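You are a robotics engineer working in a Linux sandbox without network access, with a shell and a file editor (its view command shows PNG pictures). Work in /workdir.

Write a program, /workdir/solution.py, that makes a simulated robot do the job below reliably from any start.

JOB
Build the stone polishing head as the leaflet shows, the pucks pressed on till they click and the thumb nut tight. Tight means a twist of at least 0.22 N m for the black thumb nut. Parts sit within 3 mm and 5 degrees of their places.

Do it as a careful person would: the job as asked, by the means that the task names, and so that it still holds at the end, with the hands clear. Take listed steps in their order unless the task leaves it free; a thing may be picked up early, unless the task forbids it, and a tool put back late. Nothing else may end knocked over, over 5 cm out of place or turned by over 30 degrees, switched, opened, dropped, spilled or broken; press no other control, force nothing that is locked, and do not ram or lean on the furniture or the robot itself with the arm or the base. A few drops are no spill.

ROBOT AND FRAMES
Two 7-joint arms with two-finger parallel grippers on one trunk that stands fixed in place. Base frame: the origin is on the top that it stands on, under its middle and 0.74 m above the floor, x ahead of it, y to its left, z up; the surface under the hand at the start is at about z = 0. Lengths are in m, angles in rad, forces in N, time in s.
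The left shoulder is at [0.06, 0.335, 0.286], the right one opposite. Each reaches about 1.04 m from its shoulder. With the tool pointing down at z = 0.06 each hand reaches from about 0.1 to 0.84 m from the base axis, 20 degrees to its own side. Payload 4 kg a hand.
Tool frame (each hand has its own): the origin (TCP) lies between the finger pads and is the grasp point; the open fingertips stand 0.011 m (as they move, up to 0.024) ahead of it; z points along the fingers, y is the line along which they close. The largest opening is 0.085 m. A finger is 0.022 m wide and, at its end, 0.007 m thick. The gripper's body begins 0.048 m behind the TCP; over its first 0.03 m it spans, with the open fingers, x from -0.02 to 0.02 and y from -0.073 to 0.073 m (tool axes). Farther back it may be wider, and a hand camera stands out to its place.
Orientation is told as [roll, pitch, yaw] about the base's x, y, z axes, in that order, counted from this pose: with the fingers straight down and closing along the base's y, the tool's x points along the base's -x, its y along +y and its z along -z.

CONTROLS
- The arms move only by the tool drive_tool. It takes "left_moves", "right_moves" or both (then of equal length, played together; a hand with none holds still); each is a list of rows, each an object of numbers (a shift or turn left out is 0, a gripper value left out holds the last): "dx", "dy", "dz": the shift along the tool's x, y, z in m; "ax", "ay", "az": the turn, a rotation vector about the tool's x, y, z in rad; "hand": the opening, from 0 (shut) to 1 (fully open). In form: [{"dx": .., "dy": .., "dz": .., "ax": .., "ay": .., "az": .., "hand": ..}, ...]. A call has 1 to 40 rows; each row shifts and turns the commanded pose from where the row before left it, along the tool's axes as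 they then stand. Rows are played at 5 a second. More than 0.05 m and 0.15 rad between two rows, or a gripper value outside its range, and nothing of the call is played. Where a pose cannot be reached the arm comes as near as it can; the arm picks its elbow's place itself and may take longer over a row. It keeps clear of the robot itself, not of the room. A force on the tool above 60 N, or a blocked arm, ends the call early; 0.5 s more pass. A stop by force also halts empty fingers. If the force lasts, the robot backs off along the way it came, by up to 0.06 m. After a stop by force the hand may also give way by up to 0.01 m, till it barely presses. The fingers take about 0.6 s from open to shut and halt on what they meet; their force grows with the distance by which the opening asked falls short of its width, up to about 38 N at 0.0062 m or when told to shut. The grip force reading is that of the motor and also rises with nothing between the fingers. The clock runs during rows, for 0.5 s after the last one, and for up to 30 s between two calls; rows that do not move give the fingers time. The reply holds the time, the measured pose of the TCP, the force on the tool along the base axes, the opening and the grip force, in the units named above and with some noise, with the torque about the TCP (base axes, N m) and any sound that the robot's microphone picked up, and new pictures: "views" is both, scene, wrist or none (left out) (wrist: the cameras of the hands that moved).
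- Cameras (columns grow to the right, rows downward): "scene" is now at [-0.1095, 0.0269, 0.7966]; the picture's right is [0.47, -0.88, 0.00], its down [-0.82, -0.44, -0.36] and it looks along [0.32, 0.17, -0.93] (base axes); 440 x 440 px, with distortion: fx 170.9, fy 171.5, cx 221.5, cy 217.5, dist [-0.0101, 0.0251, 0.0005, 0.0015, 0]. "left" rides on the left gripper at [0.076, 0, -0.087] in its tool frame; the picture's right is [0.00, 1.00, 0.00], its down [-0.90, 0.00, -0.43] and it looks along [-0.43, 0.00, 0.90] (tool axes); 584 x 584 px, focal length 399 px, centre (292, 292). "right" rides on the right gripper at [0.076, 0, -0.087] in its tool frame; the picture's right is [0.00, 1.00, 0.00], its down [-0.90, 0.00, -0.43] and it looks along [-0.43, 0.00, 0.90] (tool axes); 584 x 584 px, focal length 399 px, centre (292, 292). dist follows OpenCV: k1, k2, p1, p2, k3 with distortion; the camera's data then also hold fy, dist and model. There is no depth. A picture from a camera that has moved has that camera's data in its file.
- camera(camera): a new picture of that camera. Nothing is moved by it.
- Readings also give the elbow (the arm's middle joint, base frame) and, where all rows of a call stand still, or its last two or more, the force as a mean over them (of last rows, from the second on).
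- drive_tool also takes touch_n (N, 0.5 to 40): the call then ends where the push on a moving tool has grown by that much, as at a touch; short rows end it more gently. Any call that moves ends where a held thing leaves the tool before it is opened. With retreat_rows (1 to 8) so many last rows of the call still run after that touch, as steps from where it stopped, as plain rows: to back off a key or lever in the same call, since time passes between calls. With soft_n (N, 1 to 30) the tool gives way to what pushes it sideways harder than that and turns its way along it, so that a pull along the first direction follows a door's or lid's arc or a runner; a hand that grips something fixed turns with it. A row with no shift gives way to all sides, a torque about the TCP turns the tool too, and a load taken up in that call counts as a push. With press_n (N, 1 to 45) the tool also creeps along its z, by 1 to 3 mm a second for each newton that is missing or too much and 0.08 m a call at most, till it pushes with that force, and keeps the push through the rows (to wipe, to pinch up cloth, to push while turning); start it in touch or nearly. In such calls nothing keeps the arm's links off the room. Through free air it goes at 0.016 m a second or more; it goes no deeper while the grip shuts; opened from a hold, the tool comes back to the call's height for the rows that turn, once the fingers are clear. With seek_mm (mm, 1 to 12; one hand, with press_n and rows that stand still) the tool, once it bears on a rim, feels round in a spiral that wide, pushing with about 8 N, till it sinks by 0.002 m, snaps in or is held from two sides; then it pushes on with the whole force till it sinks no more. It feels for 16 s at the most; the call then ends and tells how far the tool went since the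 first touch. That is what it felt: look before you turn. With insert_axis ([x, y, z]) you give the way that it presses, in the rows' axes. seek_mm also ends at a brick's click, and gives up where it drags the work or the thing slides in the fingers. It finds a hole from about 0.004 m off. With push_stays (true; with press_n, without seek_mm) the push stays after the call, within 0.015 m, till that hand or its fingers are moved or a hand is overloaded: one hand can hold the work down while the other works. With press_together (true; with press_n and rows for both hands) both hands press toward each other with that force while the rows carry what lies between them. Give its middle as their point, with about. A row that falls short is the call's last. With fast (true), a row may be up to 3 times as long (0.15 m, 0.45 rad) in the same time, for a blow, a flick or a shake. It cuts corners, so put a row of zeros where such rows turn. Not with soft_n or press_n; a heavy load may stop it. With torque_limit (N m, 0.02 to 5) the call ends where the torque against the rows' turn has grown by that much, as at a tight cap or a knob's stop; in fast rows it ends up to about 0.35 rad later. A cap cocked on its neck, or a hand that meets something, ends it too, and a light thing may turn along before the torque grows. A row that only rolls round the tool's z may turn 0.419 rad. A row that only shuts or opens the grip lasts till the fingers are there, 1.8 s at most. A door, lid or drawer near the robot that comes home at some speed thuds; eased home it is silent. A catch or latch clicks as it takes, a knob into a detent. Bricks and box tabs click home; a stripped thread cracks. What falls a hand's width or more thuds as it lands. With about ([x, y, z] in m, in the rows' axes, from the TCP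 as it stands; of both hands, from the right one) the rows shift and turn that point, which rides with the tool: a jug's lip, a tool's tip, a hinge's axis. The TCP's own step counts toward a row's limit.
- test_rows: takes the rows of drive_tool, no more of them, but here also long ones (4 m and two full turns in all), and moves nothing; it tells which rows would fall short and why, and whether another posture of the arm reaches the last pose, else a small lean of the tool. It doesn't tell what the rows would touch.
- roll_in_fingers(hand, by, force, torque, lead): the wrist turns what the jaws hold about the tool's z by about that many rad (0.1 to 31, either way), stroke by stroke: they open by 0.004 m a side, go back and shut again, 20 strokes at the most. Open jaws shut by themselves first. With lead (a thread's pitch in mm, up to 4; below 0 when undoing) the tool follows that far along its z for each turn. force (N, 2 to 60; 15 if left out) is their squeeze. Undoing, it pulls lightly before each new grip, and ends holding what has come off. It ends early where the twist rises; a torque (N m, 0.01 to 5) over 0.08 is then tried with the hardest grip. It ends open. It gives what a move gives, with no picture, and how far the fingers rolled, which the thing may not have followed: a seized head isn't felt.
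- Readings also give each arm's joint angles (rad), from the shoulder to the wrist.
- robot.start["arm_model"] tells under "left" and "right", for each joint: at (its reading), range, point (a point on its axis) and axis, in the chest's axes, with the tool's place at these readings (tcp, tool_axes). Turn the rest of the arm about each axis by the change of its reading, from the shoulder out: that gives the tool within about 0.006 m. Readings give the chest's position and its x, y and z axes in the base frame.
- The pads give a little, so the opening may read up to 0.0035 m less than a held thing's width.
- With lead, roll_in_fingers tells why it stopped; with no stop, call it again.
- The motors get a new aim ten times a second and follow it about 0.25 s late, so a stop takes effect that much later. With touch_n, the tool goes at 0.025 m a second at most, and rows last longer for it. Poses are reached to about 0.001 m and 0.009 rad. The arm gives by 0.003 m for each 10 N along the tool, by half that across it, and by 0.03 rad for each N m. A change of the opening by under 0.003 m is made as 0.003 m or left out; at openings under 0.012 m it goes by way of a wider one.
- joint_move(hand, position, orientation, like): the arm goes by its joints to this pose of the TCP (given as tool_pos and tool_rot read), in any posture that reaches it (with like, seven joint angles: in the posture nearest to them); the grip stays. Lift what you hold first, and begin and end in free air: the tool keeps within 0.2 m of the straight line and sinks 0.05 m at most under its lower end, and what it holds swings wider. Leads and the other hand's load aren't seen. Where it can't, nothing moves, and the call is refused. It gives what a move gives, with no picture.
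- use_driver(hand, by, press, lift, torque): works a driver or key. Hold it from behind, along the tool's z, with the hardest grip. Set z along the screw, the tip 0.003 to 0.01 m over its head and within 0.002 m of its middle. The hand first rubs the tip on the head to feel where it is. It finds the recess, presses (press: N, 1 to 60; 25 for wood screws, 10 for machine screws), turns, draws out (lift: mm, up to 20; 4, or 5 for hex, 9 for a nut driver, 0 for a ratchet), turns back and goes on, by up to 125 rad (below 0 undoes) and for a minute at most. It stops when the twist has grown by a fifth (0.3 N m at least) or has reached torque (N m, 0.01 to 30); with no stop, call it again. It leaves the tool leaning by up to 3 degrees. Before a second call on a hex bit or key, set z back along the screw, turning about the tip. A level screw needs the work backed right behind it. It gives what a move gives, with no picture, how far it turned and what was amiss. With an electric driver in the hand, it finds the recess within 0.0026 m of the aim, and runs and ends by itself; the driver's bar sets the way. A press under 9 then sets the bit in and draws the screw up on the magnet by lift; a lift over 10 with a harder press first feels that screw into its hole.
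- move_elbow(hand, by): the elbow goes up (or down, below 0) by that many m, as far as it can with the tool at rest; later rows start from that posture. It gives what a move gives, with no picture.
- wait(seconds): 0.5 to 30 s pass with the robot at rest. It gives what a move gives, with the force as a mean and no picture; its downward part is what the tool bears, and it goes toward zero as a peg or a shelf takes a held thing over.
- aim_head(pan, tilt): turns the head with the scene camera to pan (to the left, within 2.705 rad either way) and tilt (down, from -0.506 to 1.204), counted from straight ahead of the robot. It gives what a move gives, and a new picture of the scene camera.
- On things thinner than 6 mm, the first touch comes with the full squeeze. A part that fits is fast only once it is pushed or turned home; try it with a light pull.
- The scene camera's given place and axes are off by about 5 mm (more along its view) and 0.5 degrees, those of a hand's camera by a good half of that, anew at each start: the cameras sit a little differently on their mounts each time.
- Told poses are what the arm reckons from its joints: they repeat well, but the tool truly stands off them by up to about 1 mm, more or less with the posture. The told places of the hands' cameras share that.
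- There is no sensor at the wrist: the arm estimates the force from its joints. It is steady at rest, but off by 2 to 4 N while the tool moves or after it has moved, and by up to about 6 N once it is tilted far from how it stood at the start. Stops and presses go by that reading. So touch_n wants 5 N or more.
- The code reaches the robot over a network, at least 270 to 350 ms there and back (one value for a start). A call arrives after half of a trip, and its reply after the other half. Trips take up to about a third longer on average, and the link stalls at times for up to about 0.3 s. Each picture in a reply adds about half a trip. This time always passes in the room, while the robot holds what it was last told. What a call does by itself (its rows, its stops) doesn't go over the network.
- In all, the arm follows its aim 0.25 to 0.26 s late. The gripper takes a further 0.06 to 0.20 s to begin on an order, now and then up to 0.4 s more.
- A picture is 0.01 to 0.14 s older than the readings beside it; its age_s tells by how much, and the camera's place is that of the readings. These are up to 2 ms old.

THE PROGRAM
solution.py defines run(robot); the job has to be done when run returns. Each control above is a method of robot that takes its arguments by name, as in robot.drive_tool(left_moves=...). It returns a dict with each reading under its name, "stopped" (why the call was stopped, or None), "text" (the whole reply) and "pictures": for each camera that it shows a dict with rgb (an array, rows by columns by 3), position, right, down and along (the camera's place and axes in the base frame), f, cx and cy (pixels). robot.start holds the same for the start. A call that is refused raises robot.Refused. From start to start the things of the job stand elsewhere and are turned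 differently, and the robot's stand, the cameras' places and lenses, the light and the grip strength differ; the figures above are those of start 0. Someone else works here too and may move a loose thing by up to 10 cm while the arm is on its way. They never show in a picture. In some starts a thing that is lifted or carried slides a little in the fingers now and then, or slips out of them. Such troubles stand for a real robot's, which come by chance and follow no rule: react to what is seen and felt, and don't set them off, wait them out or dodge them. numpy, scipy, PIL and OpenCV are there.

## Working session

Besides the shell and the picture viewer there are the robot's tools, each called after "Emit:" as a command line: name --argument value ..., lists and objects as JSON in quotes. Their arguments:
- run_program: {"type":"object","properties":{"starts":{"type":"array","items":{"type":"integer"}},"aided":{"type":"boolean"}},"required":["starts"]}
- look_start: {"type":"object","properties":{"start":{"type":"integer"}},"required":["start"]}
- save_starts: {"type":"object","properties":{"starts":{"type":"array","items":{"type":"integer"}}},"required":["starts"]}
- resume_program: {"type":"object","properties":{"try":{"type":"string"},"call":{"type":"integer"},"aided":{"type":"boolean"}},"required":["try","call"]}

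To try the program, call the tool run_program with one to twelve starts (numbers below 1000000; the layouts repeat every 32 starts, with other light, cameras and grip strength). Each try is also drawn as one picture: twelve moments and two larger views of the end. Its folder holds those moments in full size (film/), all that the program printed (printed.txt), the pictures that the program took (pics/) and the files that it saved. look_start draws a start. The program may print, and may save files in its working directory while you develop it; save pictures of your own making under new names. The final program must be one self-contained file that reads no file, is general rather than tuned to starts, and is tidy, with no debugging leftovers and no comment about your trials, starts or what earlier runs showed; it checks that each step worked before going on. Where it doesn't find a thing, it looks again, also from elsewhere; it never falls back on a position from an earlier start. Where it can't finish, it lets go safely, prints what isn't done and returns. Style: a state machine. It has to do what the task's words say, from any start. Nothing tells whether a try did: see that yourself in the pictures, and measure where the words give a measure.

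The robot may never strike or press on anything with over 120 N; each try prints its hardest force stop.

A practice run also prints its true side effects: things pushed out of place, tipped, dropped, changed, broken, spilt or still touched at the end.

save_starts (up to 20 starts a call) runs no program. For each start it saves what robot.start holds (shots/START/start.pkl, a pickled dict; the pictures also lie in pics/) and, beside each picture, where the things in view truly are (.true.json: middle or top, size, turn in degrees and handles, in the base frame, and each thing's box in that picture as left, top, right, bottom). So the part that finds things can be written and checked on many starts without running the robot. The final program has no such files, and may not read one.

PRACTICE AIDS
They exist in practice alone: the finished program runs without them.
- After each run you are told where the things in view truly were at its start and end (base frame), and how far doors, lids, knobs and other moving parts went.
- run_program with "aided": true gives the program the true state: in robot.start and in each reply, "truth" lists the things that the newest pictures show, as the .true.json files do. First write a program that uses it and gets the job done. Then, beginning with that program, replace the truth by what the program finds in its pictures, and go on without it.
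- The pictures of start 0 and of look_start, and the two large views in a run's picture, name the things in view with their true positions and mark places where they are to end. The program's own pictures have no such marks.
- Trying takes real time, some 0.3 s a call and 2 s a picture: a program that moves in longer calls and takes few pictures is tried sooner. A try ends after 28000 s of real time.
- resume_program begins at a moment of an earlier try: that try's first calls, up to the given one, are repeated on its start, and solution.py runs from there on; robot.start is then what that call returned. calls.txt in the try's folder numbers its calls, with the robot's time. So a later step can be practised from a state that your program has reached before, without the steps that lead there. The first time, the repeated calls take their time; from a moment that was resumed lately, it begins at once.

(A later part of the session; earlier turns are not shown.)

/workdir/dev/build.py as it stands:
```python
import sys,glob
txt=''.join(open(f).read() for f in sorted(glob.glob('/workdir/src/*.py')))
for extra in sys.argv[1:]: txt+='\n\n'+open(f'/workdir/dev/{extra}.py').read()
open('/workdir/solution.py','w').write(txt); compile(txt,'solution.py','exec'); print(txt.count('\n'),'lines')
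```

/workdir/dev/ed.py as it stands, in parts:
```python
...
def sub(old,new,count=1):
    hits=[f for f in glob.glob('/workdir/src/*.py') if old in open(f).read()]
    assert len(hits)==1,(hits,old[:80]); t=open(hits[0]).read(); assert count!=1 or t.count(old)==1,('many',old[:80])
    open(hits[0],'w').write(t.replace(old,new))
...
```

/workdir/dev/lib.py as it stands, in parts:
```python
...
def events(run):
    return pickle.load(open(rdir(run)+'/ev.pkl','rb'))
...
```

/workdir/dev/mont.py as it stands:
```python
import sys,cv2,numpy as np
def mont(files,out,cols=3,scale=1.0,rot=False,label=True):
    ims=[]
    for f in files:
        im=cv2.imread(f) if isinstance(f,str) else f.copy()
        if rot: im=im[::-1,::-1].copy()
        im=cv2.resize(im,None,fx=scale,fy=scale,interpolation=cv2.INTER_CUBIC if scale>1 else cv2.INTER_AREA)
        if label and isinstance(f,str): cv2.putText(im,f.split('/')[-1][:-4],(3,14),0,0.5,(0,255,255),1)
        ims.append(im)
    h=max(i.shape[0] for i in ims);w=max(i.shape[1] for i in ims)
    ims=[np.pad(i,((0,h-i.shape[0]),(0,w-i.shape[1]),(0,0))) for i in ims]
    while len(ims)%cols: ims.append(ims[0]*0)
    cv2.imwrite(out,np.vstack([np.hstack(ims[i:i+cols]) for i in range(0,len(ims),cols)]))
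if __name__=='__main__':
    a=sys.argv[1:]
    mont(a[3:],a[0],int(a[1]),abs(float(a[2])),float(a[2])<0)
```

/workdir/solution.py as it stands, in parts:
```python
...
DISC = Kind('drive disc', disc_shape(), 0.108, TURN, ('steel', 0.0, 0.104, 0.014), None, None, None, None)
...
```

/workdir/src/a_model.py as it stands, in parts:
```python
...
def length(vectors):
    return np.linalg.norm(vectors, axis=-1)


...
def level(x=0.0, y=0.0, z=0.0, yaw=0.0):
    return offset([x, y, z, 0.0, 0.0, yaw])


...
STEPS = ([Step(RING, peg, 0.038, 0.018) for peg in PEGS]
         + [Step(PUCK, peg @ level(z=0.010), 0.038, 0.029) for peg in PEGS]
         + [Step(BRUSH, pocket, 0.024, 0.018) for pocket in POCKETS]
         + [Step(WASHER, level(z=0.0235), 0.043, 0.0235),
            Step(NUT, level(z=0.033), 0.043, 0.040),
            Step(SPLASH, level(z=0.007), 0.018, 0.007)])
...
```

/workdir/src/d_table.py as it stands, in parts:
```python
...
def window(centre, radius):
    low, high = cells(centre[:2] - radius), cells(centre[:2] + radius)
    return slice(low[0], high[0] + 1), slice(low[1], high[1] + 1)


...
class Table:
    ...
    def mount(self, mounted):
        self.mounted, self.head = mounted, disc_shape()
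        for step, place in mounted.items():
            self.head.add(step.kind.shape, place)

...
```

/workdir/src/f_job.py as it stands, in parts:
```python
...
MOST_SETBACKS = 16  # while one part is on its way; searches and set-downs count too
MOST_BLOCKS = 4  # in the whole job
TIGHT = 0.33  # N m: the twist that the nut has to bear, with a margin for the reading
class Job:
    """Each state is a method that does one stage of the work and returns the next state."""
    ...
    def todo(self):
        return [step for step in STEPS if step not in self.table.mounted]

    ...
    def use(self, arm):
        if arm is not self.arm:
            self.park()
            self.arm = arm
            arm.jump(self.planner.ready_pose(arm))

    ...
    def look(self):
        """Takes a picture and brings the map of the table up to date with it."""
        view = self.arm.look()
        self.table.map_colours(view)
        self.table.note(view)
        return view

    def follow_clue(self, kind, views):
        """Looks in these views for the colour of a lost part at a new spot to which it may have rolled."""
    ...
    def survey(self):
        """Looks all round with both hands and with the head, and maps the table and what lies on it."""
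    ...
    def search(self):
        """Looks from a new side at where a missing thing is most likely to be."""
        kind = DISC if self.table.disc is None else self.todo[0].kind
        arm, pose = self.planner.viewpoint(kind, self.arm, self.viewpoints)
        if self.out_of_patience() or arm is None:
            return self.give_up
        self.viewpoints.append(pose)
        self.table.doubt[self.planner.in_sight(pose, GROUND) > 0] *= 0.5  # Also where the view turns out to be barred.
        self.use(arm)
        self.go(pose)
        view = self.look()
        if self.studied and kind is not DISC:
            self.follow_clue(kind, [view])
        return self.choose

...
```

Emit:
run_program --starts '[4,17]' --aided true

```text
start 4: the program ran to its end; ended at 928 s after 346 calls; force stops 0; side effects: none; picture: runs/035_start4/film.png
truly, at the start (base frame, m): drive disc middle [0.335, 0.373, 0.022], turned 98.0 degrees; red cushion ring middle [0.153, -0.036, 0.005], turned -126.0 degrees; red cushion ring middle [0.045, 0.149, 0.005], turned -92.0 degrees; red cushion ring middle [0.119, 0.117, 0.005], turned 126.0 degrees; blue brush block middle [0.358, 0.196, 0.017], turned 127.0 degrees; blue brush block middle [0.226, 0.114, 0.017], turned -74.0 degrees; blue brush block middle [0.485, -0.059, 0.017], turned 119.0 degrees; brass clamp washer middle [0.253, -0.036, 0.005], turned 143.0 degrees; yellow splash ring middle [0.332, 0.625, 0.014], turned 93.0 degrees; green polishing puck middle [0.156, 0.3, 0.011], turned -24.0 degrees; green polishing puck middle [0.433, 0.095, 0.011], turned -108.0 degrees; green polishing puck middle [0.334, 0.102, 0.011], turned -167.0 degrees; black thumb nut middle [0.4, -0.003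, 0.008], turned -66.0 degrees; polishing head leaflet middle [0.622, 0.222, 0.133], turned -78.0 degrees; blue lens middle [0.364, -0.325, 0.013], turned -90.0 degrees; white reflector middle [0.292, -0.325, 0.015], turned -90.0 degrees
truly, at the end (base frame, m): drive disc middle [0.335, 0.373, 0.022], turned 98.0 degrees; red cushion ring middle [0.153, -0.036, 0.005], turned -126.0 degrees; red cushion ring middle [0.045, 0.149, 0.005], turned -92.0 degrees; red cushion ring middle [0.551, -0.175, 0.005], turned -145.0 degrees; blue brush block middle [0.358, 0.196, 0.017], turned 127.0 degrees; blue brush block middle [0.436, -0.167, 0.017], turned 1.0 degrees; blue brush block middle [0.485, -0.059, 0.017], turned 119.0 degrees; brass clamp washer middle [0.253, -0.036, 0.005], turned 143.0 degrees; yellow splash ring middle [0.332, 0.625, 0.014], turned 93.0 degrees; green polishing puck middle [0.156, 0.3, 0.011], turned -24.0 degrees; green polishing puck middle [0.449, 0.1, 0.011], turned -118.0 degrees; green polishing puck middle [0.276, 0.1, 0.011], turned -163.0 degrees; black thumb nut middle [0.4, -0.003, 0.008], turned -66.0 degrees
brush block 1 0.048 @ 26
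   blue 0.83 t91 [ 0.378 -0.111  0.013];   blue 0.83 t91 [ 0.378 -0.111  0.013]; true [([0.378, -0.111, 0.014], 92)]
   plan left c1.2 0.048 2 tilt 0.02 put [ 0.372 -0.127]
 -> approach 3 known; still tilted []
puck 1 None @ 99
   green 0.72 t89 [ 0.3   -0.178  0.024];   steel 0.24 t123 [ 0.307 -0.177  0.022];   green 0.23 t85 [ 0.232 -0.26   0.054];   steel 0.25 t123 [ 0.307 -0.177  0.022]; true [([0.301, -0.178, 0.025], 90)]
   plan right c1.6 0.05 2 tilt 0.11 put [0.277 0.099]
 -> approach 3 known; still tilted []
puck 2 None @ 175
   green 0.00 t72 [0.547 0.208 0.088];   steel 0.72 t177 [0.449 0.1   0.009];   green 0.00 t72 [0.547 0.208 0.088];   steel 0.72 t177 [0.449 0.1   0.009]; true [([0.45, 0.1, 0.011], 180)]
   plan right c1.6 0.05 3 tilt -0.05 put [0.45 0.1 ]
 -> approach 3 known; still tilted []
brush block 2 0.028 @ 251
  carry: stopped in row 7 (right hand): the held thing left the tool; the commanded pose is now the measured one
 -> approach 3 known; still tilted []
cushion ring 1 None @ 268
   red 0.89 t90 [ 0.575 -0.151  0.022];   red 0.88 t90 [ 0.575 -0.151  0.022]; true [([0.576, -0.151, 0.021], 90)]
   plan right c1.2 0.044 2 tilt -0.00 put [ 0.549 -0.183]
 -> approach 3 known; still tilted [([0.551, -0.175, 0.005], 180)]
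calls 347 pics 45 cpu 190

start 17: the program ran to its end; ended at 1008 s after 383 calls; force stops 0; side effects: none; picture: runs/035_start17/film.png
truly, at the start (base frame, m): drive disc middle [0.263, 0.545, 0.022], turned 1.0 degrees; red cushion ring middle [0.245, 0.177, 0.005], turned 33.0 degrees; red cushion ring middle [0.143, 0.068, 0.005], turned 163.0 degrees; red cushion ring middle [0.556, 0.122, 0.005], turned -141.0 degrees; blue brush block middle [0.28, 0.381, 0.017], turned -21.0 degrees; blue brush block middle [0.206, 0.33, 0.017], turned -96.0 degrees; blue brush block middle [0.398, 0.228, 0.017], turned 64.0 degrees; brass clamp washer middle [0.468, 0.357, 0.005], turned 25.0 degrees; yellow splash ring middle [0.361, 0.806, 0.014], turned -162.0 degrees; green polishing puck middle [0.517, 0.272, 0.011], turned 0.0 degrees; green polishing puck middle [0.377, 0.331, 0.011], turned -102.0 degrees; green polishing puck middle [0.297, 0.06, 0.011], turned -59.0 degrees; black thumb nut middle [0.407, 0.028, 0.008], turned 24.0 degrees; polishing head leaflet middle [0.661, 0.538, 0.133], turned -98.0 degrees; blue lens middle [0.364, -0.125, 0.013], turned -90.0 degrees; white reflector middle [0.292, -0.125, 0.015], turned -90.0 degrees
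truly, at the end (base frame, m): 
brush block 1 0.048 @ 26
   blue 0.85 t91 [ 0.541 -0.014  0.014];   blue 0.85 t91 [ 0.541 -0.014  0.014]; true [([0.541, -0.015, 0.014], 92)]
   plan left c1.3 0.048 2 tilt -0.02 put [ 0.551 -0.022]
 -> approach 3 known; still tilted []
puck 1 None @ 98
   green 0.82 t90 [0.447 0.599 0.024];   steel 0.19 t137 [0.596 0.625 0.04 ];   green 0.84 t90 [0.447 0.599 0.024];   steel 0.18 t142 [0.597 0.625 0.041]; true [([0.447, 0.599, 0.025], 90)]
   plan left c1.2 0.05 2 tilt -0.00 put [0.474 0.628]
 -> approach 3 known; still tilted []
puck 2 None @ 165
   green 0.00 t128 [0.576 0.584 0.05 ];   steel 0.70 t177 [0.474 0.624 0.01 ];   green 0.00 t129 [0.575 0.584 0.051];   steel 0.70 t177 [0.474 0.624 0.01 ]; true []
   plan left c1.6 0.05 3 tilt -0.06 put [0.475 0.625]
 -> approach 3 known; still tilted []
brush block 2 0.028 @ 245
   blue 0.92 t178 [ 0.543 -0.037  0.016];   blue 0.92 t178 [ 0.543 -0.037  0.016]; true [([0.543, -0.037, 0.017], 180)]
   plan left c1.9 0.028 3 tilt 0.01 put [ 0.55  -0.025]
 -> approach 3 known; still tilted []
cushion ring 1 None @ 317
   red 0.89 t90 [0.55  0.127 0.021];   red 0.90 t90 [0.55  0.127 0.021]; true [([0.55, 0.126, 0.021], 90)]
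   plan left c1.2 0.044 2 tilt -0.00 put [0.525 0.158]
 -> approach 3 known; still tilted []
calls 384 pics 45 cpu 177
```

```bash
cd /workdir; cp -r src src_036; python3 dev/build.py harness; awk 'length>120{print FILENAME": "FNR}' src/*.py
```

```text
2143 lines
```

Emit:
run_program --starts '[234]'

```text
start 234: the program ran to its end; ended at 1071 s after 466 calls; force stops 0; side effects: none; picture: runs/036_start234/film.png
truly, at the start (base frame, m): drive disc middle [0.291, 0.55, 0.022], turned -18.0 degrees; red cushion ring middle [0.082, 0.525, 0.005], turned -6.0 degrees; red cushion ring middle [0.29, 0.155, 0.005], turned -86.0 degrees; red cushion ring middle [0.429, 0.23, 0.005], turned -177.0 degrees; blue brush block middle [0.316, 0.334, 0.017], turned 104.0 degrees; blue brush block middle [0.389, 0.326, 0.017], turned -80.0 degrees; blue brush block middle [0.133, 0.237, 0.017], turned -34.0 degrees; brass clamp washer middle [0.332, 0.079, 0.005], turned 4.0 degrees; yellow splash ring middle [0.348, 0.85, 0.014], turned 108.0 degrees; green polishing puck middle [0.224, 0.328, 0.011], turned -180.0 degrees; green polishing puck middle [0.305, 0.225, 0.011], turned -3.0 degrees; green polishing puck middle [0.169, 0.091, 0.011], turned 99.0 degrees; black thumb nut middle [0.15, 0.158, 0.008], turned 169.0 degrees; polishing head leaflet middle [0.557, 0.479, 0.133], turned -90.0 degrees; blue lens middle [0.314, -0.125, 0.013], turned -90.0 degrees; white reflector middle [0.242, -0.125, 0.015], turned -90.0 degrees
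truly, at the end (base frame, m): drive disc middle [0.29, 0.551, 0.022], turned -17.0 degrees; red cushion ring middle [0.222, 0.536, 0.023], turned -53.0 degrees; red cushion ring middle [0.337, 0.5, 0.023], turned -123.0 degrees; blue brush block middle [0.274, 0.499, 0.035], turned -107.0 degrees; blue brush block middle [0.343, 0.562, 0.035], turned 13.0 degrees; blue brush block middle [0.253, 0.591, 0.035], turned 133.0 degrees; brass clamp washer middle [0.289, 0.551, 0.028], turned 57.0 degrees; yellow splash ring middle [0.29, 0.55, 0.021], turned 131.0 degrees; green polishing puck middle [0.311, 0.618, 0.039], turned -128.0 degrees; green polishing puck middle [0.337, 0.5, 0.039], turned 70.0 degrees; green polishing puck middle [0.222, 0.536, 0.039], turned -138.0 degrees; black thumb nut middle [0.29, 0.551, 0.041], turned -78.0 degrees
carry: stopped in row 3 (left hand): the held thing left the tool; the commanded pose is now the measured one
approach: the puck is not where it was
The polishing head is built.
calls 467 pics 92 cpu 81
```

```bash
cd /workdir/dev; python3 - <<'EOF'
from lib import *
E=events('36:234'); print([ (e[1],e[2]) for e in E if e[0]=='state' and e[2] in('retrieve','salvage','turn_up','set_down','search','recover')])
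EOF
```

```text
[(116, 'recover'), (119, 'retrieve'), (155, 'recover'), (157, 'retrieve'), (285, 'set_down'), (431, 'search'), (434, 'search')]
```

View /workdir/runs/036_start234/film.png

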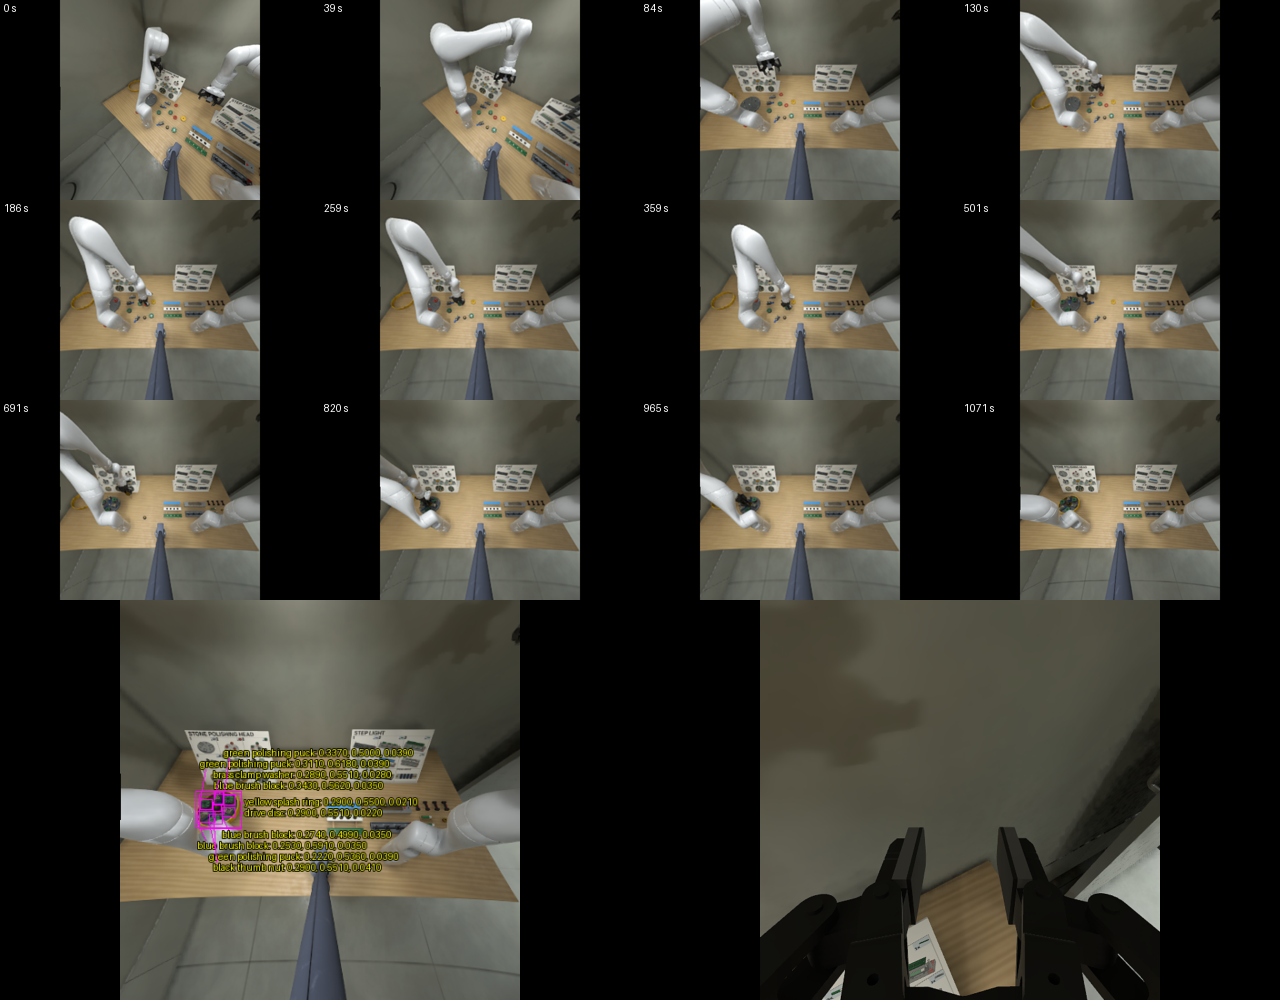

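```bash
cd /workdir; ls runs/031_start234; cat runs/031_start234/printed.txt; sed -n 105,150p runs/031_start234/calls.txt | cut -c1-170; cat dev/clumsy.py | head -60
```

```text
calls.txt
film
film.png
pics
printed.txt
solution.py
carry: stopped in row 5 (left hand): the held thing left the tool; the commanded pose is now the measured one
Not done: puck, brush block, brush block, brush block, washer, thumb nut, splash ring
105 251.7 s drive_tool
106 252.7 s drive_tool
107 255.7 s drive_tool
108 258.3 s drive_tool
109 260.5 s drive_tool
110 261.8 s drive_tool
111 262.8 s drive_tool
112 264.9 s drive_tool
113 268.0 s drive_tool
114 269.2 s drive_tool
115 271.1 s drive_tool
116 272.2 s drive_tool
117 273.9 s drive_tool
118 275.4 s drive_tool
119 278.7 s drive_tool
120 279.8 s drive_tool
121 282.2 s drive_tool
122 283.3 s drive_tool
123 284.9 s drive_tool
124 287.6 s drive_tool
125 289.0 s drive_tool
126 290.4 s drive_tool
127 291.9 s drive_tool
128 293.6 s drive_tool
129 295.4 s drive_tool
130 297.3 s drive_tool
131 298.7 s drive_tool
132 299.8 s drive_tool
133 302.2 s drive_tool
134 305.1 s drive_tool
135 308.0 s drive_tool
136 309.5 s move_elbow
137 310.8 s drive_tool
138 311.8 s drive_tool
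139 314.2 s drive_tool
140 317.2 s drive_tool
141 318.5 s drive_tool
142 320.4 s drive_tool
143 321.5 s drive_tool
144 323.2 s drive_tool
145 324.7 s drive_tool
146 327.4 s drive_tool
147 329.9 s drive_tool
148 330.9 s drive_tool
149 333.3 s drive_tool
150 334.3 s drive_tool
_done=set(); _carry=Job.carry; _RNG=[]
CHANCE={'cushion ring':.4,'puck':.5,'brush block':.6,'washer':1,'thumb nut':1,'splash ring':1}
def carry(self):
    if not _RNG: _RNG.append(np.random.default_rng(int(abs(SPY.start['left_tool_pos'][0]+SPY.start['right_tool_pos'][1])*1e4)))
    key=id(self.plan.step); fresh=key not in _done; _done.add(key)
    if self.plan.step is None or not fresh or _RNG[0].random()>CHANCE[self.kind.name]: return _carry(self)
    self.arm.rise(0.02)
    poses=np.vstack(self.planner.carriage(self.plan,self.arm.pose,self.held))
    rows=self.arm.rows([pose_place(p) for p in poses]); at=self.arm.place; d=[]
    for r in rows:
        at=at@offset([r[k] for k in('dx','dy','dz','ax','ay','az')]); d.append(length((at@self.held)[:2,3]-self.table.disc[:2,3]))
    k=int(_RNG[0].choice(np.flatnonzero(np.array(d)<0.115+self.kind.radius)))
    rows=rows[:k+2]; rows[k]['hand']=(self.kind.width+0.012)/FULL_OPENING
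    self.arm.play(rows[-39:]+[{}]); self.arm.grip(0)
    _EV.append(('setback',len(SPY._log),'carry','DROP'))
    raise Setback('DROP %s %.3f'%(self.kind.name,d[k]))
Job.carry=carry
_give=Job.give_up
def give_up(self):
    k=self.todo[0].kind; print('GIVE UP',k.name)
    if self.held is not None or k in (RING,SPLASH): return _give(self)
    self.table.mount({**self.table.mounted,self.todo[0]:self.todo[0].site}); self.studied=[]; Job.review=lambda s,v:None; self.setbacks=0; self.viewpoints=[]; self.lost_at=None
    return self.choose
Job.give_up=give_up
MOST_SETBACKS=5
```

```bash
cd /workdir; tail -2 runs/031_start234/calls.txt; cat > dev/late.py <<'EOF'
def _plain_run(robot):
    job=Job(robot); state=job.survey(); T={}
    for _,_,c in SPY._log:
        t=c.get('truth') or []
        for x in (t['things'] if isinstance(t,dict) else t): T[x['name'],tuple(np.round(x['centre'],2))]=x
    d=[x for x in T.values() if x['name']=='drive disc'][0]; print('disc found',job.table.disc is not None)
    job.table.disc=level(*d['centre'][:2],0,np.radians(d['yaw'])+np.pi/2)
    pucks=[x for x in T.values() if 'puck' in x['name']]; print([(np.round(x['centre'],3).tolist(),x['tilt']) for x in pucks])
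    done=STEPS[:3]+[s for s in STEPS[3:6] if any(length((job.table.disc@s.site)[:2,3]-x['centre'][:2])<0.01 for x in pucks)]
    job.table.mount({s:s.site for s in done}); p=np.array([x for x in pucks if x['tilt']>20][0]['centre'])
    job.table.wood[window(p,0.03)]=True; job.lost_at=p+[0.03,-0.05,0]; job.use(job.body.arms[0])
    while state is not None:
        if state.__name__ in('retrieve','salvage','turn_up','search'): print(state.__name__,end=' ')
        try: state=state()
        except (Setback,ValueError) as e: print(f'{state.__name__}: {e}'); state=job.recover
EOF
python3 dev/build.py harness late
```

```text
275 720.2 s joint_move
276 724.1 s joint_move
2160 lines
```

Emit:
resume_program --try "031_start234" --call 276 --aided true

```text
start 234: the program ran to its end; ended at 1702 s after 389 calls; force stops 0; side effects: none; picture: runs/037_start234/film.png
truly, at the start (base frame, m): drive disc middle [0.291, 0.55, 0.022], turned -18.0 degrees; red cushion ring middle [0.082, 0.525, 0.005], turned -6.0 degrees; red cushion ring middle [0.29, 0.155, 0.005], turned -86.0 degrees; red cushion ring middle [0.429, 0.23, 0.005], turned -177.0 degrees; blue brush block middle [0.316, 0.334, 0.017], turned 104.0 degrees; blue brush block middle [0.389, 0.326, 0.017], turned -80.0 degrees; blue brush block middle [0.133, 0.237, 0.017], turned -34.0 degrees; brass clamp washer middle [0.332, 0.079, 0.005], turned 4.0 degrees; yellow splash ring middle [0.348, 0.85, 0.014], turned 108.0 degrees; green polishing puck middle [0.224, 0.328, 0.011], turned -180.0 degrees; green polishing puck middle [0.305, 0.225, 0.011], turned -3.0 degrees; green polishing puck middle [0.169, 0.091, 0.011], turned 99.0 degrees; black thumb nut middle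 [0.15, 0.158, 0.008], turned 169.0 degrees; polishing head leaflet middle [0.557, 0.479, 0.133], turned -90.0 degrees; blue lens middle [0.314, -0.125, 0.013], turned -90.0 degrees; white reflector middle [0.242, -0.125, 0.015], turned -90.0 degrees
truly, at the end (base frame, m): drive disc middle [0.292, 0.55, 0.022], turned -18.0 degrees; red cushion ring middle [0.223, 0.536, 0.023], turned -14.0 degrees; red cushion ring middle [0.313, 0.616, 0.023], turned 36.0 degrees; blue brush block middle [0.275, 0.498, 0.035], turned -109.0 degrees; blue brush block middle [0.344, 0.561, 0.035], turned 11.0 degrees; blue brush block middle [0.255, 0.591, 0.035], turned 132.0 degrees; brass clamp washer middle [0.291, 0.55, 0.028], turned 87.0 degrees; yellow splash ring middle [0.291, 0.551, 0.021], turned 79.0 degrees; green polishing puck middle [0.313, 0.617, 0.039], turned -61.0 degrees; green polishing puck middle [0.223, 0.536, 0.039], turned 69.0 degrees; green polishing puck middle [0.338, 0.498, 0.039], turned -159.0 degrees; black thumb nut middle [0.292, 0.55, 0.041], turned -106.0 degrees
disc found True
[([0.233, 0.37, 0.011], 180), ([0.222, 0.535, 0.039], 0), ([0.338, 0.498, 0.039], 0)]
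retrieve salvage turn_up retrieve carry: stopped in row 5 (left hand): the held thing left the tool; the commanded pose is now the measured one
retrieve search search The polishing head is built.
calls 390 pics 69 cpu 97
```

```bash
cd /workdir; diff -ru src_030 src | grep -v '^ ' | head -330; python3 dev/build.py; python3 -m pyflakes solution.py 2>&1 | head
```

```text
diff -ru src_030/a_model.py src/a_model.py
--- src_030/a_model.py	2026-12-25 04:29:33.062559936 +0000
+++ src/a_model.py	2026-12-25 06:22:18.017515306 +0000
@@ -178,6 +178,10 @@
+    @property
+    def height(self):
+        return np.vstack(list(self.corners()))[:, 2].max()
+
@@ -194,7 +198,7 @@
-    shape = Shape().rim(24.3, 22).rim(25, 0).rim(25, 15.6).tube(0, 25, 0, 15.6).tube(8, 24.3, 15.6, 22)
+    shape = Shape().rim(24.3, 22).rim(25, 0).rim(8.7, 0).rim(25, 15.6).tube(0, 25, 0, 15.6).tube(8, 24.3, 15.6, 22)
@@ -256,8 +260,9 @@
-# foot the fingertips stay.
-Kind = namedtuple('Kind', 'name shape radius period patch band width squeeze tips')
+# foot the fingertips stay.  roll: for a part that has fallen over, the height of its middle now
+# and after each of the quarter turns that bring it upright.
+Kind = namedtuple('Kind', 'name shape radius period patch band width squeeze tips roll', defaults=[()])
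@@ -266,9 +271,15 @@
+PUCK_BACK = PUCK._replace(patch=('steel', 0.009, 0.024, 0.0), band=(0, 0.001))
+def looks(kind):
+    """The ways in which a fallen part may show itself; an upturned puck hides its green."""
+    return (PUCK, PUCK_BACK) if kind is PUCK else (kind,)
+
+
diff -ru src_030/b_vision.py src/b_vision.py
--- src_030/b_vision.py	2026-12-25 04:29:33.062493536 +0000
+++ src/b_vision.py	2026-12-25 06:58:50.927331016 +0000
@@ -279,14 +279,13 @@
-    floor gives the height of what is known to stand under any points.  Gives the share of the
-    part that shows its colour, and its place.
+    floor gives the height of what is known to stand under any points.  Gives the fit of the part's edges there.
-    layers = [view.contrast(kind.patch[0], [thing for thing in known if thing.kind.patch[0] == kind.patch[0]])
-              for view in views]
+    known = [thing for thing in known if kind.patch[0] in (thing.kind.patch[0], 'steel')]
+    layers = [view.contrast(kind.patch[0], known) for view in views]
@@ -306,8 +305,9 @@
-    seeds, axes = seeds[np.geomspace(20, 4000, 8000).astype(int) - 20], scatter(8000, 0.6, 9)
-    places = make_place(seeds - (axes @ random.choice(points, 8000)[..., None])[..., 0], axes)
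+    seeds, axes = seeds[np.geomspace(20, 4000, 12000).astype(int) - 20], scatter(12000, 0.6, 9)
+    axes[::3] *= (1, -1, -1)  # These begin upside down.
+    places = make_place(seeds - (axes @ random.choice(points, 12000)[..., None])[..., 0], axes)
@@ -315,9 +315,37 @@
-    if place[2, 2] < 0 and kind not in (PUCK, BRUSH):  # The others look the same both ways up.
-        place = place @ middle @ offset([0, 0, 0, np.pi, 0, 0]) @ inverse(middle)
-    return (scores / areas)[scores.argmax()], place
+    if (scores / areas)[scores.argmax()] < 0.15:
+        return Fit(place, 0.0)
+    flipped = place @ middle @ offset([0, 0, 0, np.pi, 0, 0]) @ inverse(middle)
+    if kind is BRUSH:  # Its blue hardly tells on which side the bristles are.
+        return max((fit_in_views(views, kind.shape, way) for way in (place, flipped)), key=lambda found: found.share)
+    reversible = kind not in (PUCK, PUCK_BACK)
+    return fit_in_views(views, kind.shape, flipped if reversible and place[2, 2] < 0 else place)
+
+
+def fit_in_views(views, shape, place):
+    """Lays a shape's edges on those of several views at once, with all shifts and turns free."""
+    middle, sigma = level(*shape.points.mean(axis=0)), np.repeat([0.004, 0.15], 3)
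+
+    def moved(step):
+        return place @ middle @ offset(step) @ inverse(middle)
+
+    def rows_of(edges, reach):
+        def project(points, step):
+            return edges.view.project(apply(moved(step), points))
+
+        pixels, normals, motion = edges.linearise(project, 6)
+        return (motion, *edges.misses(pixels, normals, reach))
+
+    for reach in (9, 7, 5, 4, 3, 2, 2, 2):
+        seen = [edges for edges in (Edges(view, shape, place) for view in views) if len(edges.points) >= 12]
+        if len(seen) < 2:
+            return Fit(place, 0.0)
+        motion, miss, sure = (np.concatenate(column) for column in zip(*[rows_of(edges, reach) for edges in seen]))
+        slack = max(reach / 3, 1)
+        place = moved(robust_step(motion / slack, miss / slack, sure, np.zeros(6), sigma))
+    return Fit(place, np.mean((sure > 0.15) & (abs(miss) < 1.2)))
diff -ru src_030/d_table.py src/d_table.py
--- src_030/d_table.py	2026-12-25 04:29:33.062542946 +0000
+++ src/d_table.py	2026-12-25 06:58:50.927773736 +0000
@@ -20,6 +20,8 @@
+    if layer.dtype == bool:
+        return grown(layer.astype(np.uint8), count) > 0
@@ -169,19 +171,23 @@
-    def stray_colour(self, view, kind):
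-        """The point where a view shows a kind's colour on table that was once bare and on no known thing, or None."""
-        shown = view.read(view.contrast(kind.patch[0], self.known()), view.project(GROUND)).clip(0)
-        patch = cv2.blur(shown * self.wood, (6, 6))
-        return GROUND.reshape(-1, 3)[patch.argmax()] if patch.max() > 0.5 else None
+    def stray_colour(self, views, kind):
+        """The points where these views show a kind's colour on no known thing and on open table that was once bare."""
+        shown = np.max([view.read(view.contrast(look.patch[0], self.known()), view.project(GROUND))
+                        for view in views for look in looks(kind)], axis=0)
+        crowded = grown(self.unexplained() | (self.heights() > 0.06), 12)
+        return GROUND[cv2.blur(shown.clip(0) * (self.wood & ~crowded), (6, 6)) > 0.5]
-        floor = ndimage.minimum_filter(self.heights(), 3) + self.unexplained()  # What lay there all along is not ours.
-        share, place = find_astray(views, kind, centre, self.known(), lambda points: floor[cells(points)])
-        return Thing(kind, place, 1.0) if share > 0.2 else None
+        fits = []
+        for margin, look in itertools.product((12, 0), looks(kind)):  # What lay there all along is not ours.
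+            floor = ndimage.minimum_filter(self.heights(), 3) + grown(self.unexplained(), margin)
+            fits.append(find_astray(views, look, centre, self.known(), lambda points: floor[cells(points)]))
+        best = max(fits, key=lambda found: found.share)
+        return Thing(kind, best.place, 1.0) if best.share > 0.5 else None
@@ -208,6 +214,11 @@
+    def take(self, thing):
+        """Removes a part that a hand has taken; the table under it is bare."""
+        self.wood |= self.heights() > self.heights(thing)
+        self.remove(thing)
+
@@ -237,7 +248,7 @@
-        return grown(1 - grown((self.wood | (self.heights() > 0)).astype(np.uint8), 4), 4) > 0
+        return grown(~grown(self.wood | (self.heights() > 0), 4), 4)
diff -ru src_030/e_plan.py src/e_plan.py
--- src_030/e_plan.py	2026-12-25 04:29:33.062519206 +0000
+++ src/e_plan.py	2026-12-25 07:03:16.129437773 +0000
@@ -7,10 +7,13 @@
+ROLL_TILTS = 0.7 - np.linspace(0, TURN / 4, 13)  # of a hand that gives a part a quarter turn on the table
+    if kind.roll:
+        return np.vstack([rolling_holds(kind, heading, TILTS) for heading in (0, np.pi)])
@@ -21,18 +24,40 @@
+def rolling_holds(kind, heading, tilts):
+    """Holds over the middle of a fallen part that keep clear of its underside and of the next one, at -x."""
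+    poses = lattice((0,), (0,), (0,), (heading,), tilts)
+    along = tool_axes(poses)[..., 2]
+    least = kind.tips + FINGER_HALF_WIDTH * abs(along[:, ::-1]) - [kind.roll[1], np.inf, 0]
+    least[:, 0] += FINGER_HALF_WIDTH * excess(along[:, 0], 0)
+    poses[:, :3] = np.maximum([0, 0, kind.roll[0]] + FINGER_HALF_WIDTH * along, least) - tip_reach(kind.width) * along
+    return poses
+
+
+def quarter_turns(count):
+    return offset([0, 0, 0, 0, -count * TURN / 4, 0])
+
+
-    kind = thing.kind
-    if thing.place[2, 2] < -0.6:  # Upside down: it is stood on its end first, and righted from there.
-        on_end = offset([0.024, 0, 0.017 if kind is BRUSH else 0.011, 0, -TURN / 4, 0])
-        frames = [(level(yaw=yaw) @ on_end, kind.width) for yaw in (ALL_ROUND[::3] if kind is PUCK else (0,))]
-    elif kind is BRUSH:
-        frames = [(level(), kind.width), (level(yaw=TURN / 4), 0.048)]
+    kind, half = thing.kind, thing.kind.shape.height / 2
+
+    def stance(yaw, turns, side, **changes):
+        """The part on the face that lies so many quarter turns from its foot, over the side at that yaw."""
+        roll = (half, side, half)[turns::-1]
+        frame = level(z=half, yaw=yaw) @ quarter_turns(turns) @ level(z=-roll[0])
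+        changes.update({'period': TURN, 'roll': roll} if turns else {'period': TURN / 2})
+        return Thing(kind._replace(shape=Shape().add(kind.shape, inverse(frame)), **changes), thing.place @ frame, 1.0)
+
+    if kind is BRUSH:  # It is gripped across, or along its base and well clear of the tongue.
+        found = [stance(0, turns, 0.024) for turns in range(3)]
+        found += [stance(way * TURN / 4, turns, 0.014, width=0.048, tips=0.009)
+                  for way, turns in ((1, 0), (1, 1), (-1, 1))]
-        return [thing]
-    return [Thing(kind._replace(shape=Shape().add(kind.shape, inverse(frame)), width=width, period=TURN / 2),
-                  thing.place @ frame, thing.worth) for frame, width in frames]
+        downhill = bearing(-thing.place[2, :2])
+        found = [thing] + [stance(downhill + yaw, 2, kind.radius) for yaw in ALL_ROUND[::3]]
+        found += [stance(downhill, 1, kind.radius)] * (kind is not SPLASH)
+    return [option for option in found if option.place[2, 2] > 0.4]
@@ -103,10 +128,10 @@
-        headroom = np.vstack(list(thing.kind.shape.corners()))[:, 2].max() - thing.kind.tips
+        headroom = thing.kind.shape.height - thing.kind.tips
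-            extra = 0.4 * (arm is not current) + share + 150 * (PICK_PLAY - play)
+            extra = 0.4 * (arm is not current) + share + 150 * (PICK_PLAY - play) + 0.5 * len(stance.kind.roll)
@@ -133,17 +158,24 @@
-        guess = 40 * excess(need + 0.02, room) + 0.5 * length(spots[..., :2] - plan.pick[:2])
+        next_holds, spare, reach, leeway, worst = next_hold[None], 0.02, 0.47, 0.14, np.inf
+        if kind.roll:  # The same hand needs room there to swing round the part.
+            next_arm, next_holds = plan.arm, rolling_holds(kind, plan.hold[3], ROLL_TILTS[::3])
+            spare, reach, leeway, worst = 0.06, 0.55, 0.06, 4.5
+        guess = 40 * excess(need + spare, room) + 0.5 * length(spots[..., :2] - plan.pick[:2])
+        guess += 20 * bool(kind.roll) * excess(relief.beyond(spots), -0.25)
-            guess += 10 * excess(abs(length((spots - arm.shoulder)[..., :2]) - 0.47), 0.14)
+            guess += 10 * excess(abs(length((spots - arm.shoulder)[..., :2]) - reach), leeway)
-            (picks,), (after,) = self.grasps(next_arm, kind, place, next_hold[None], ALL_ROUND, PICK_PLAY, relief)
-            totals = rough + costs + (after if kind is BRUSH else after.min())
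+            picks, after = self.grasps(next_arm, kind, place, next_holds, ALL_ROUND, PICK_PLAY, relief)
+            after, tied = after.max(axis=0), kind is BRUSH or kind.roll
+            after[after > worst] = np.inf
+            totals = rough + costs + (after if tied else after.min())
-            options.append((totals[k], puts[k], picks[k if kind is BRUSH else after.argmin()]))
+            options.append((totals[k], puts[k], picks[len(picks) // 2, k if tied else after.argmin()]))
diff -ru src_030/f_job.py src/f_job.py
--- src_030/f_job.py	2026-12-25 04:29:33.062580266 +0000
+++ src/f_job.py	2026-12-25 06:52:31.623594387 +0000
@@ -74,12 +74,12 @@
-        for view in views if self.table.disc is not None else ():
-            point = self.table.stray_colour(view, kind)
-            if point is not None:
-                distances = length(np.array(self.studied) - point[:2])
-                if distances[0] < 0.4 and distances.min() > 0.06:
-                    self.lost_at = point
+        if views and self.table.disc is not None:
+            points = self.table.stray_colour(views, kind)
+            distances = length(points[:, None, :2] - self.studied)
+            remoteness = np.where(distances.min(axis=1) > 0.06, distances[:, 0], np.inf)
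+            if remoteness.min(initial=np.inf) < 0.4:
+                self.lost_at = points[remoteness.argmin()]
@@ -338,7 +338,7 @@
-        self.table.remove(self.plan.thing)
+        self.table.take(self.plan.thing)
@@ -355,13 +355,36 @@
-        if self.kind in PARTS and self.part[2, 3] < 0.012:
+        grounded = self.part[2, 3] < 0.012
+        if grounded and self.kind.roll:
+            return self.turn_up
+        if grounded and self.kind in PARTS:
+    def turn_up(self):
+        """Rolls a part that was set down on its side or back upright, with a new hold for each quarter turn."""
+        arm, kind, heading = self.arm, self.kind, self.plan.hold[3]
+        foot, self.held = level(*self.part[:2, 3], 0, yaw_of(self.part)), None
+        self.lost_at = foot[:3, 3]
+        while len(kind.roll) > 1:
+            arm.grip(kind.width + RELEASE_PLAY)
+            tilts = np.linspace(arm.pose[4], ROLL_TILTS[0 if heading == 0 else -1], 13)
+            arm.move(*foot @ pose_place(rolling_holds(kind, heading, tilts)), touch_n=15)
+            arm.raise_elbow()
+            self.take_hold()
+            hand = inverse(foot @ level(z=kind.roll[0])) @ arm.place
+            lifted = foot @ level(z=length(kind.roll[:2]) + 0.008)
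+            arm.move(*[lifted @ quarter_turns(share) @ hand for share in np.linspace(0, 1, 13)], touch_n=15)
+            arm.lower(lifted[2, 3] - kind.roll[1] + 0.006, pace=0.003)
+            self.check_grip()
+            kind = kind._replace(roll=kind.roll[1:])
+        self.let_go()
+        return self.give_up if self.out_of_patience() else self.choose
+
2095 lines
python3.13: No module named pyflakes
```

```bash
cd /workdir/dev; cat > e1.py <<'EOF'
from ed import *
sub('''        if views and self.table.disc is not None:
            points''','''        if views and self.table.disc is not None and 0 < len(self.studied) < MOST_STUDIES:
            points''')
sub('''        if self.studied and kind is not DISC:
            self.follow_clue(kind, [view])
''','''        self.follow_clue(self.todo[0].kind, [view])
''')
sub('''MOST_BLOCKS = 4''','''MOST_STUDIES = 10  # spots at which one lost part is looked for from several sides
MOST_BLOCKS = 4''')
sub('''        view = self.look()
        self.follow_clue(self.todo[0].kind, [view])
''','''        self.follow_clue(self.todo[0].kind, [self.look()])
''')
EOF
python3 e1.py; cd ..; grep -n "def search" -A14 src/f_job.py; rm -rf src_036; cp -r src src_038; python3 dev/build.py; md5sum solution.py
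```

```text
236:    def search(self):
237-        """Looks from a new side at where a missing thing is most likely to be."""
238-        kind = DISC if self.table.disc is None else self.todo[0].kind
239-        arm, pose = self.planner.viewpoint(kind, self.arm, self.viewpoints)
240-        if self.out_of_patience() or arm is None:
241-            return self.give_up
242-        self.viewpoints.append(pose)
243-        self.table.doubt[self.planner.in_sight(pose, GROUND) > 0] *= 0.5  # Also where the view turns out to be barred.
244-        self.use(arm)
245-        self.go(pose)
246-        self.follow_clue(self.todo[0].kind, [self.look()])
247-        return self.choose
248-
249-    def retrieve(self):
250-        """Looks from several sides for a part that has gone missing; it may lean or lie on something."""
2094 lines
8a46233a20b76e1ae8fc02edc8c32f51  solution.py
```

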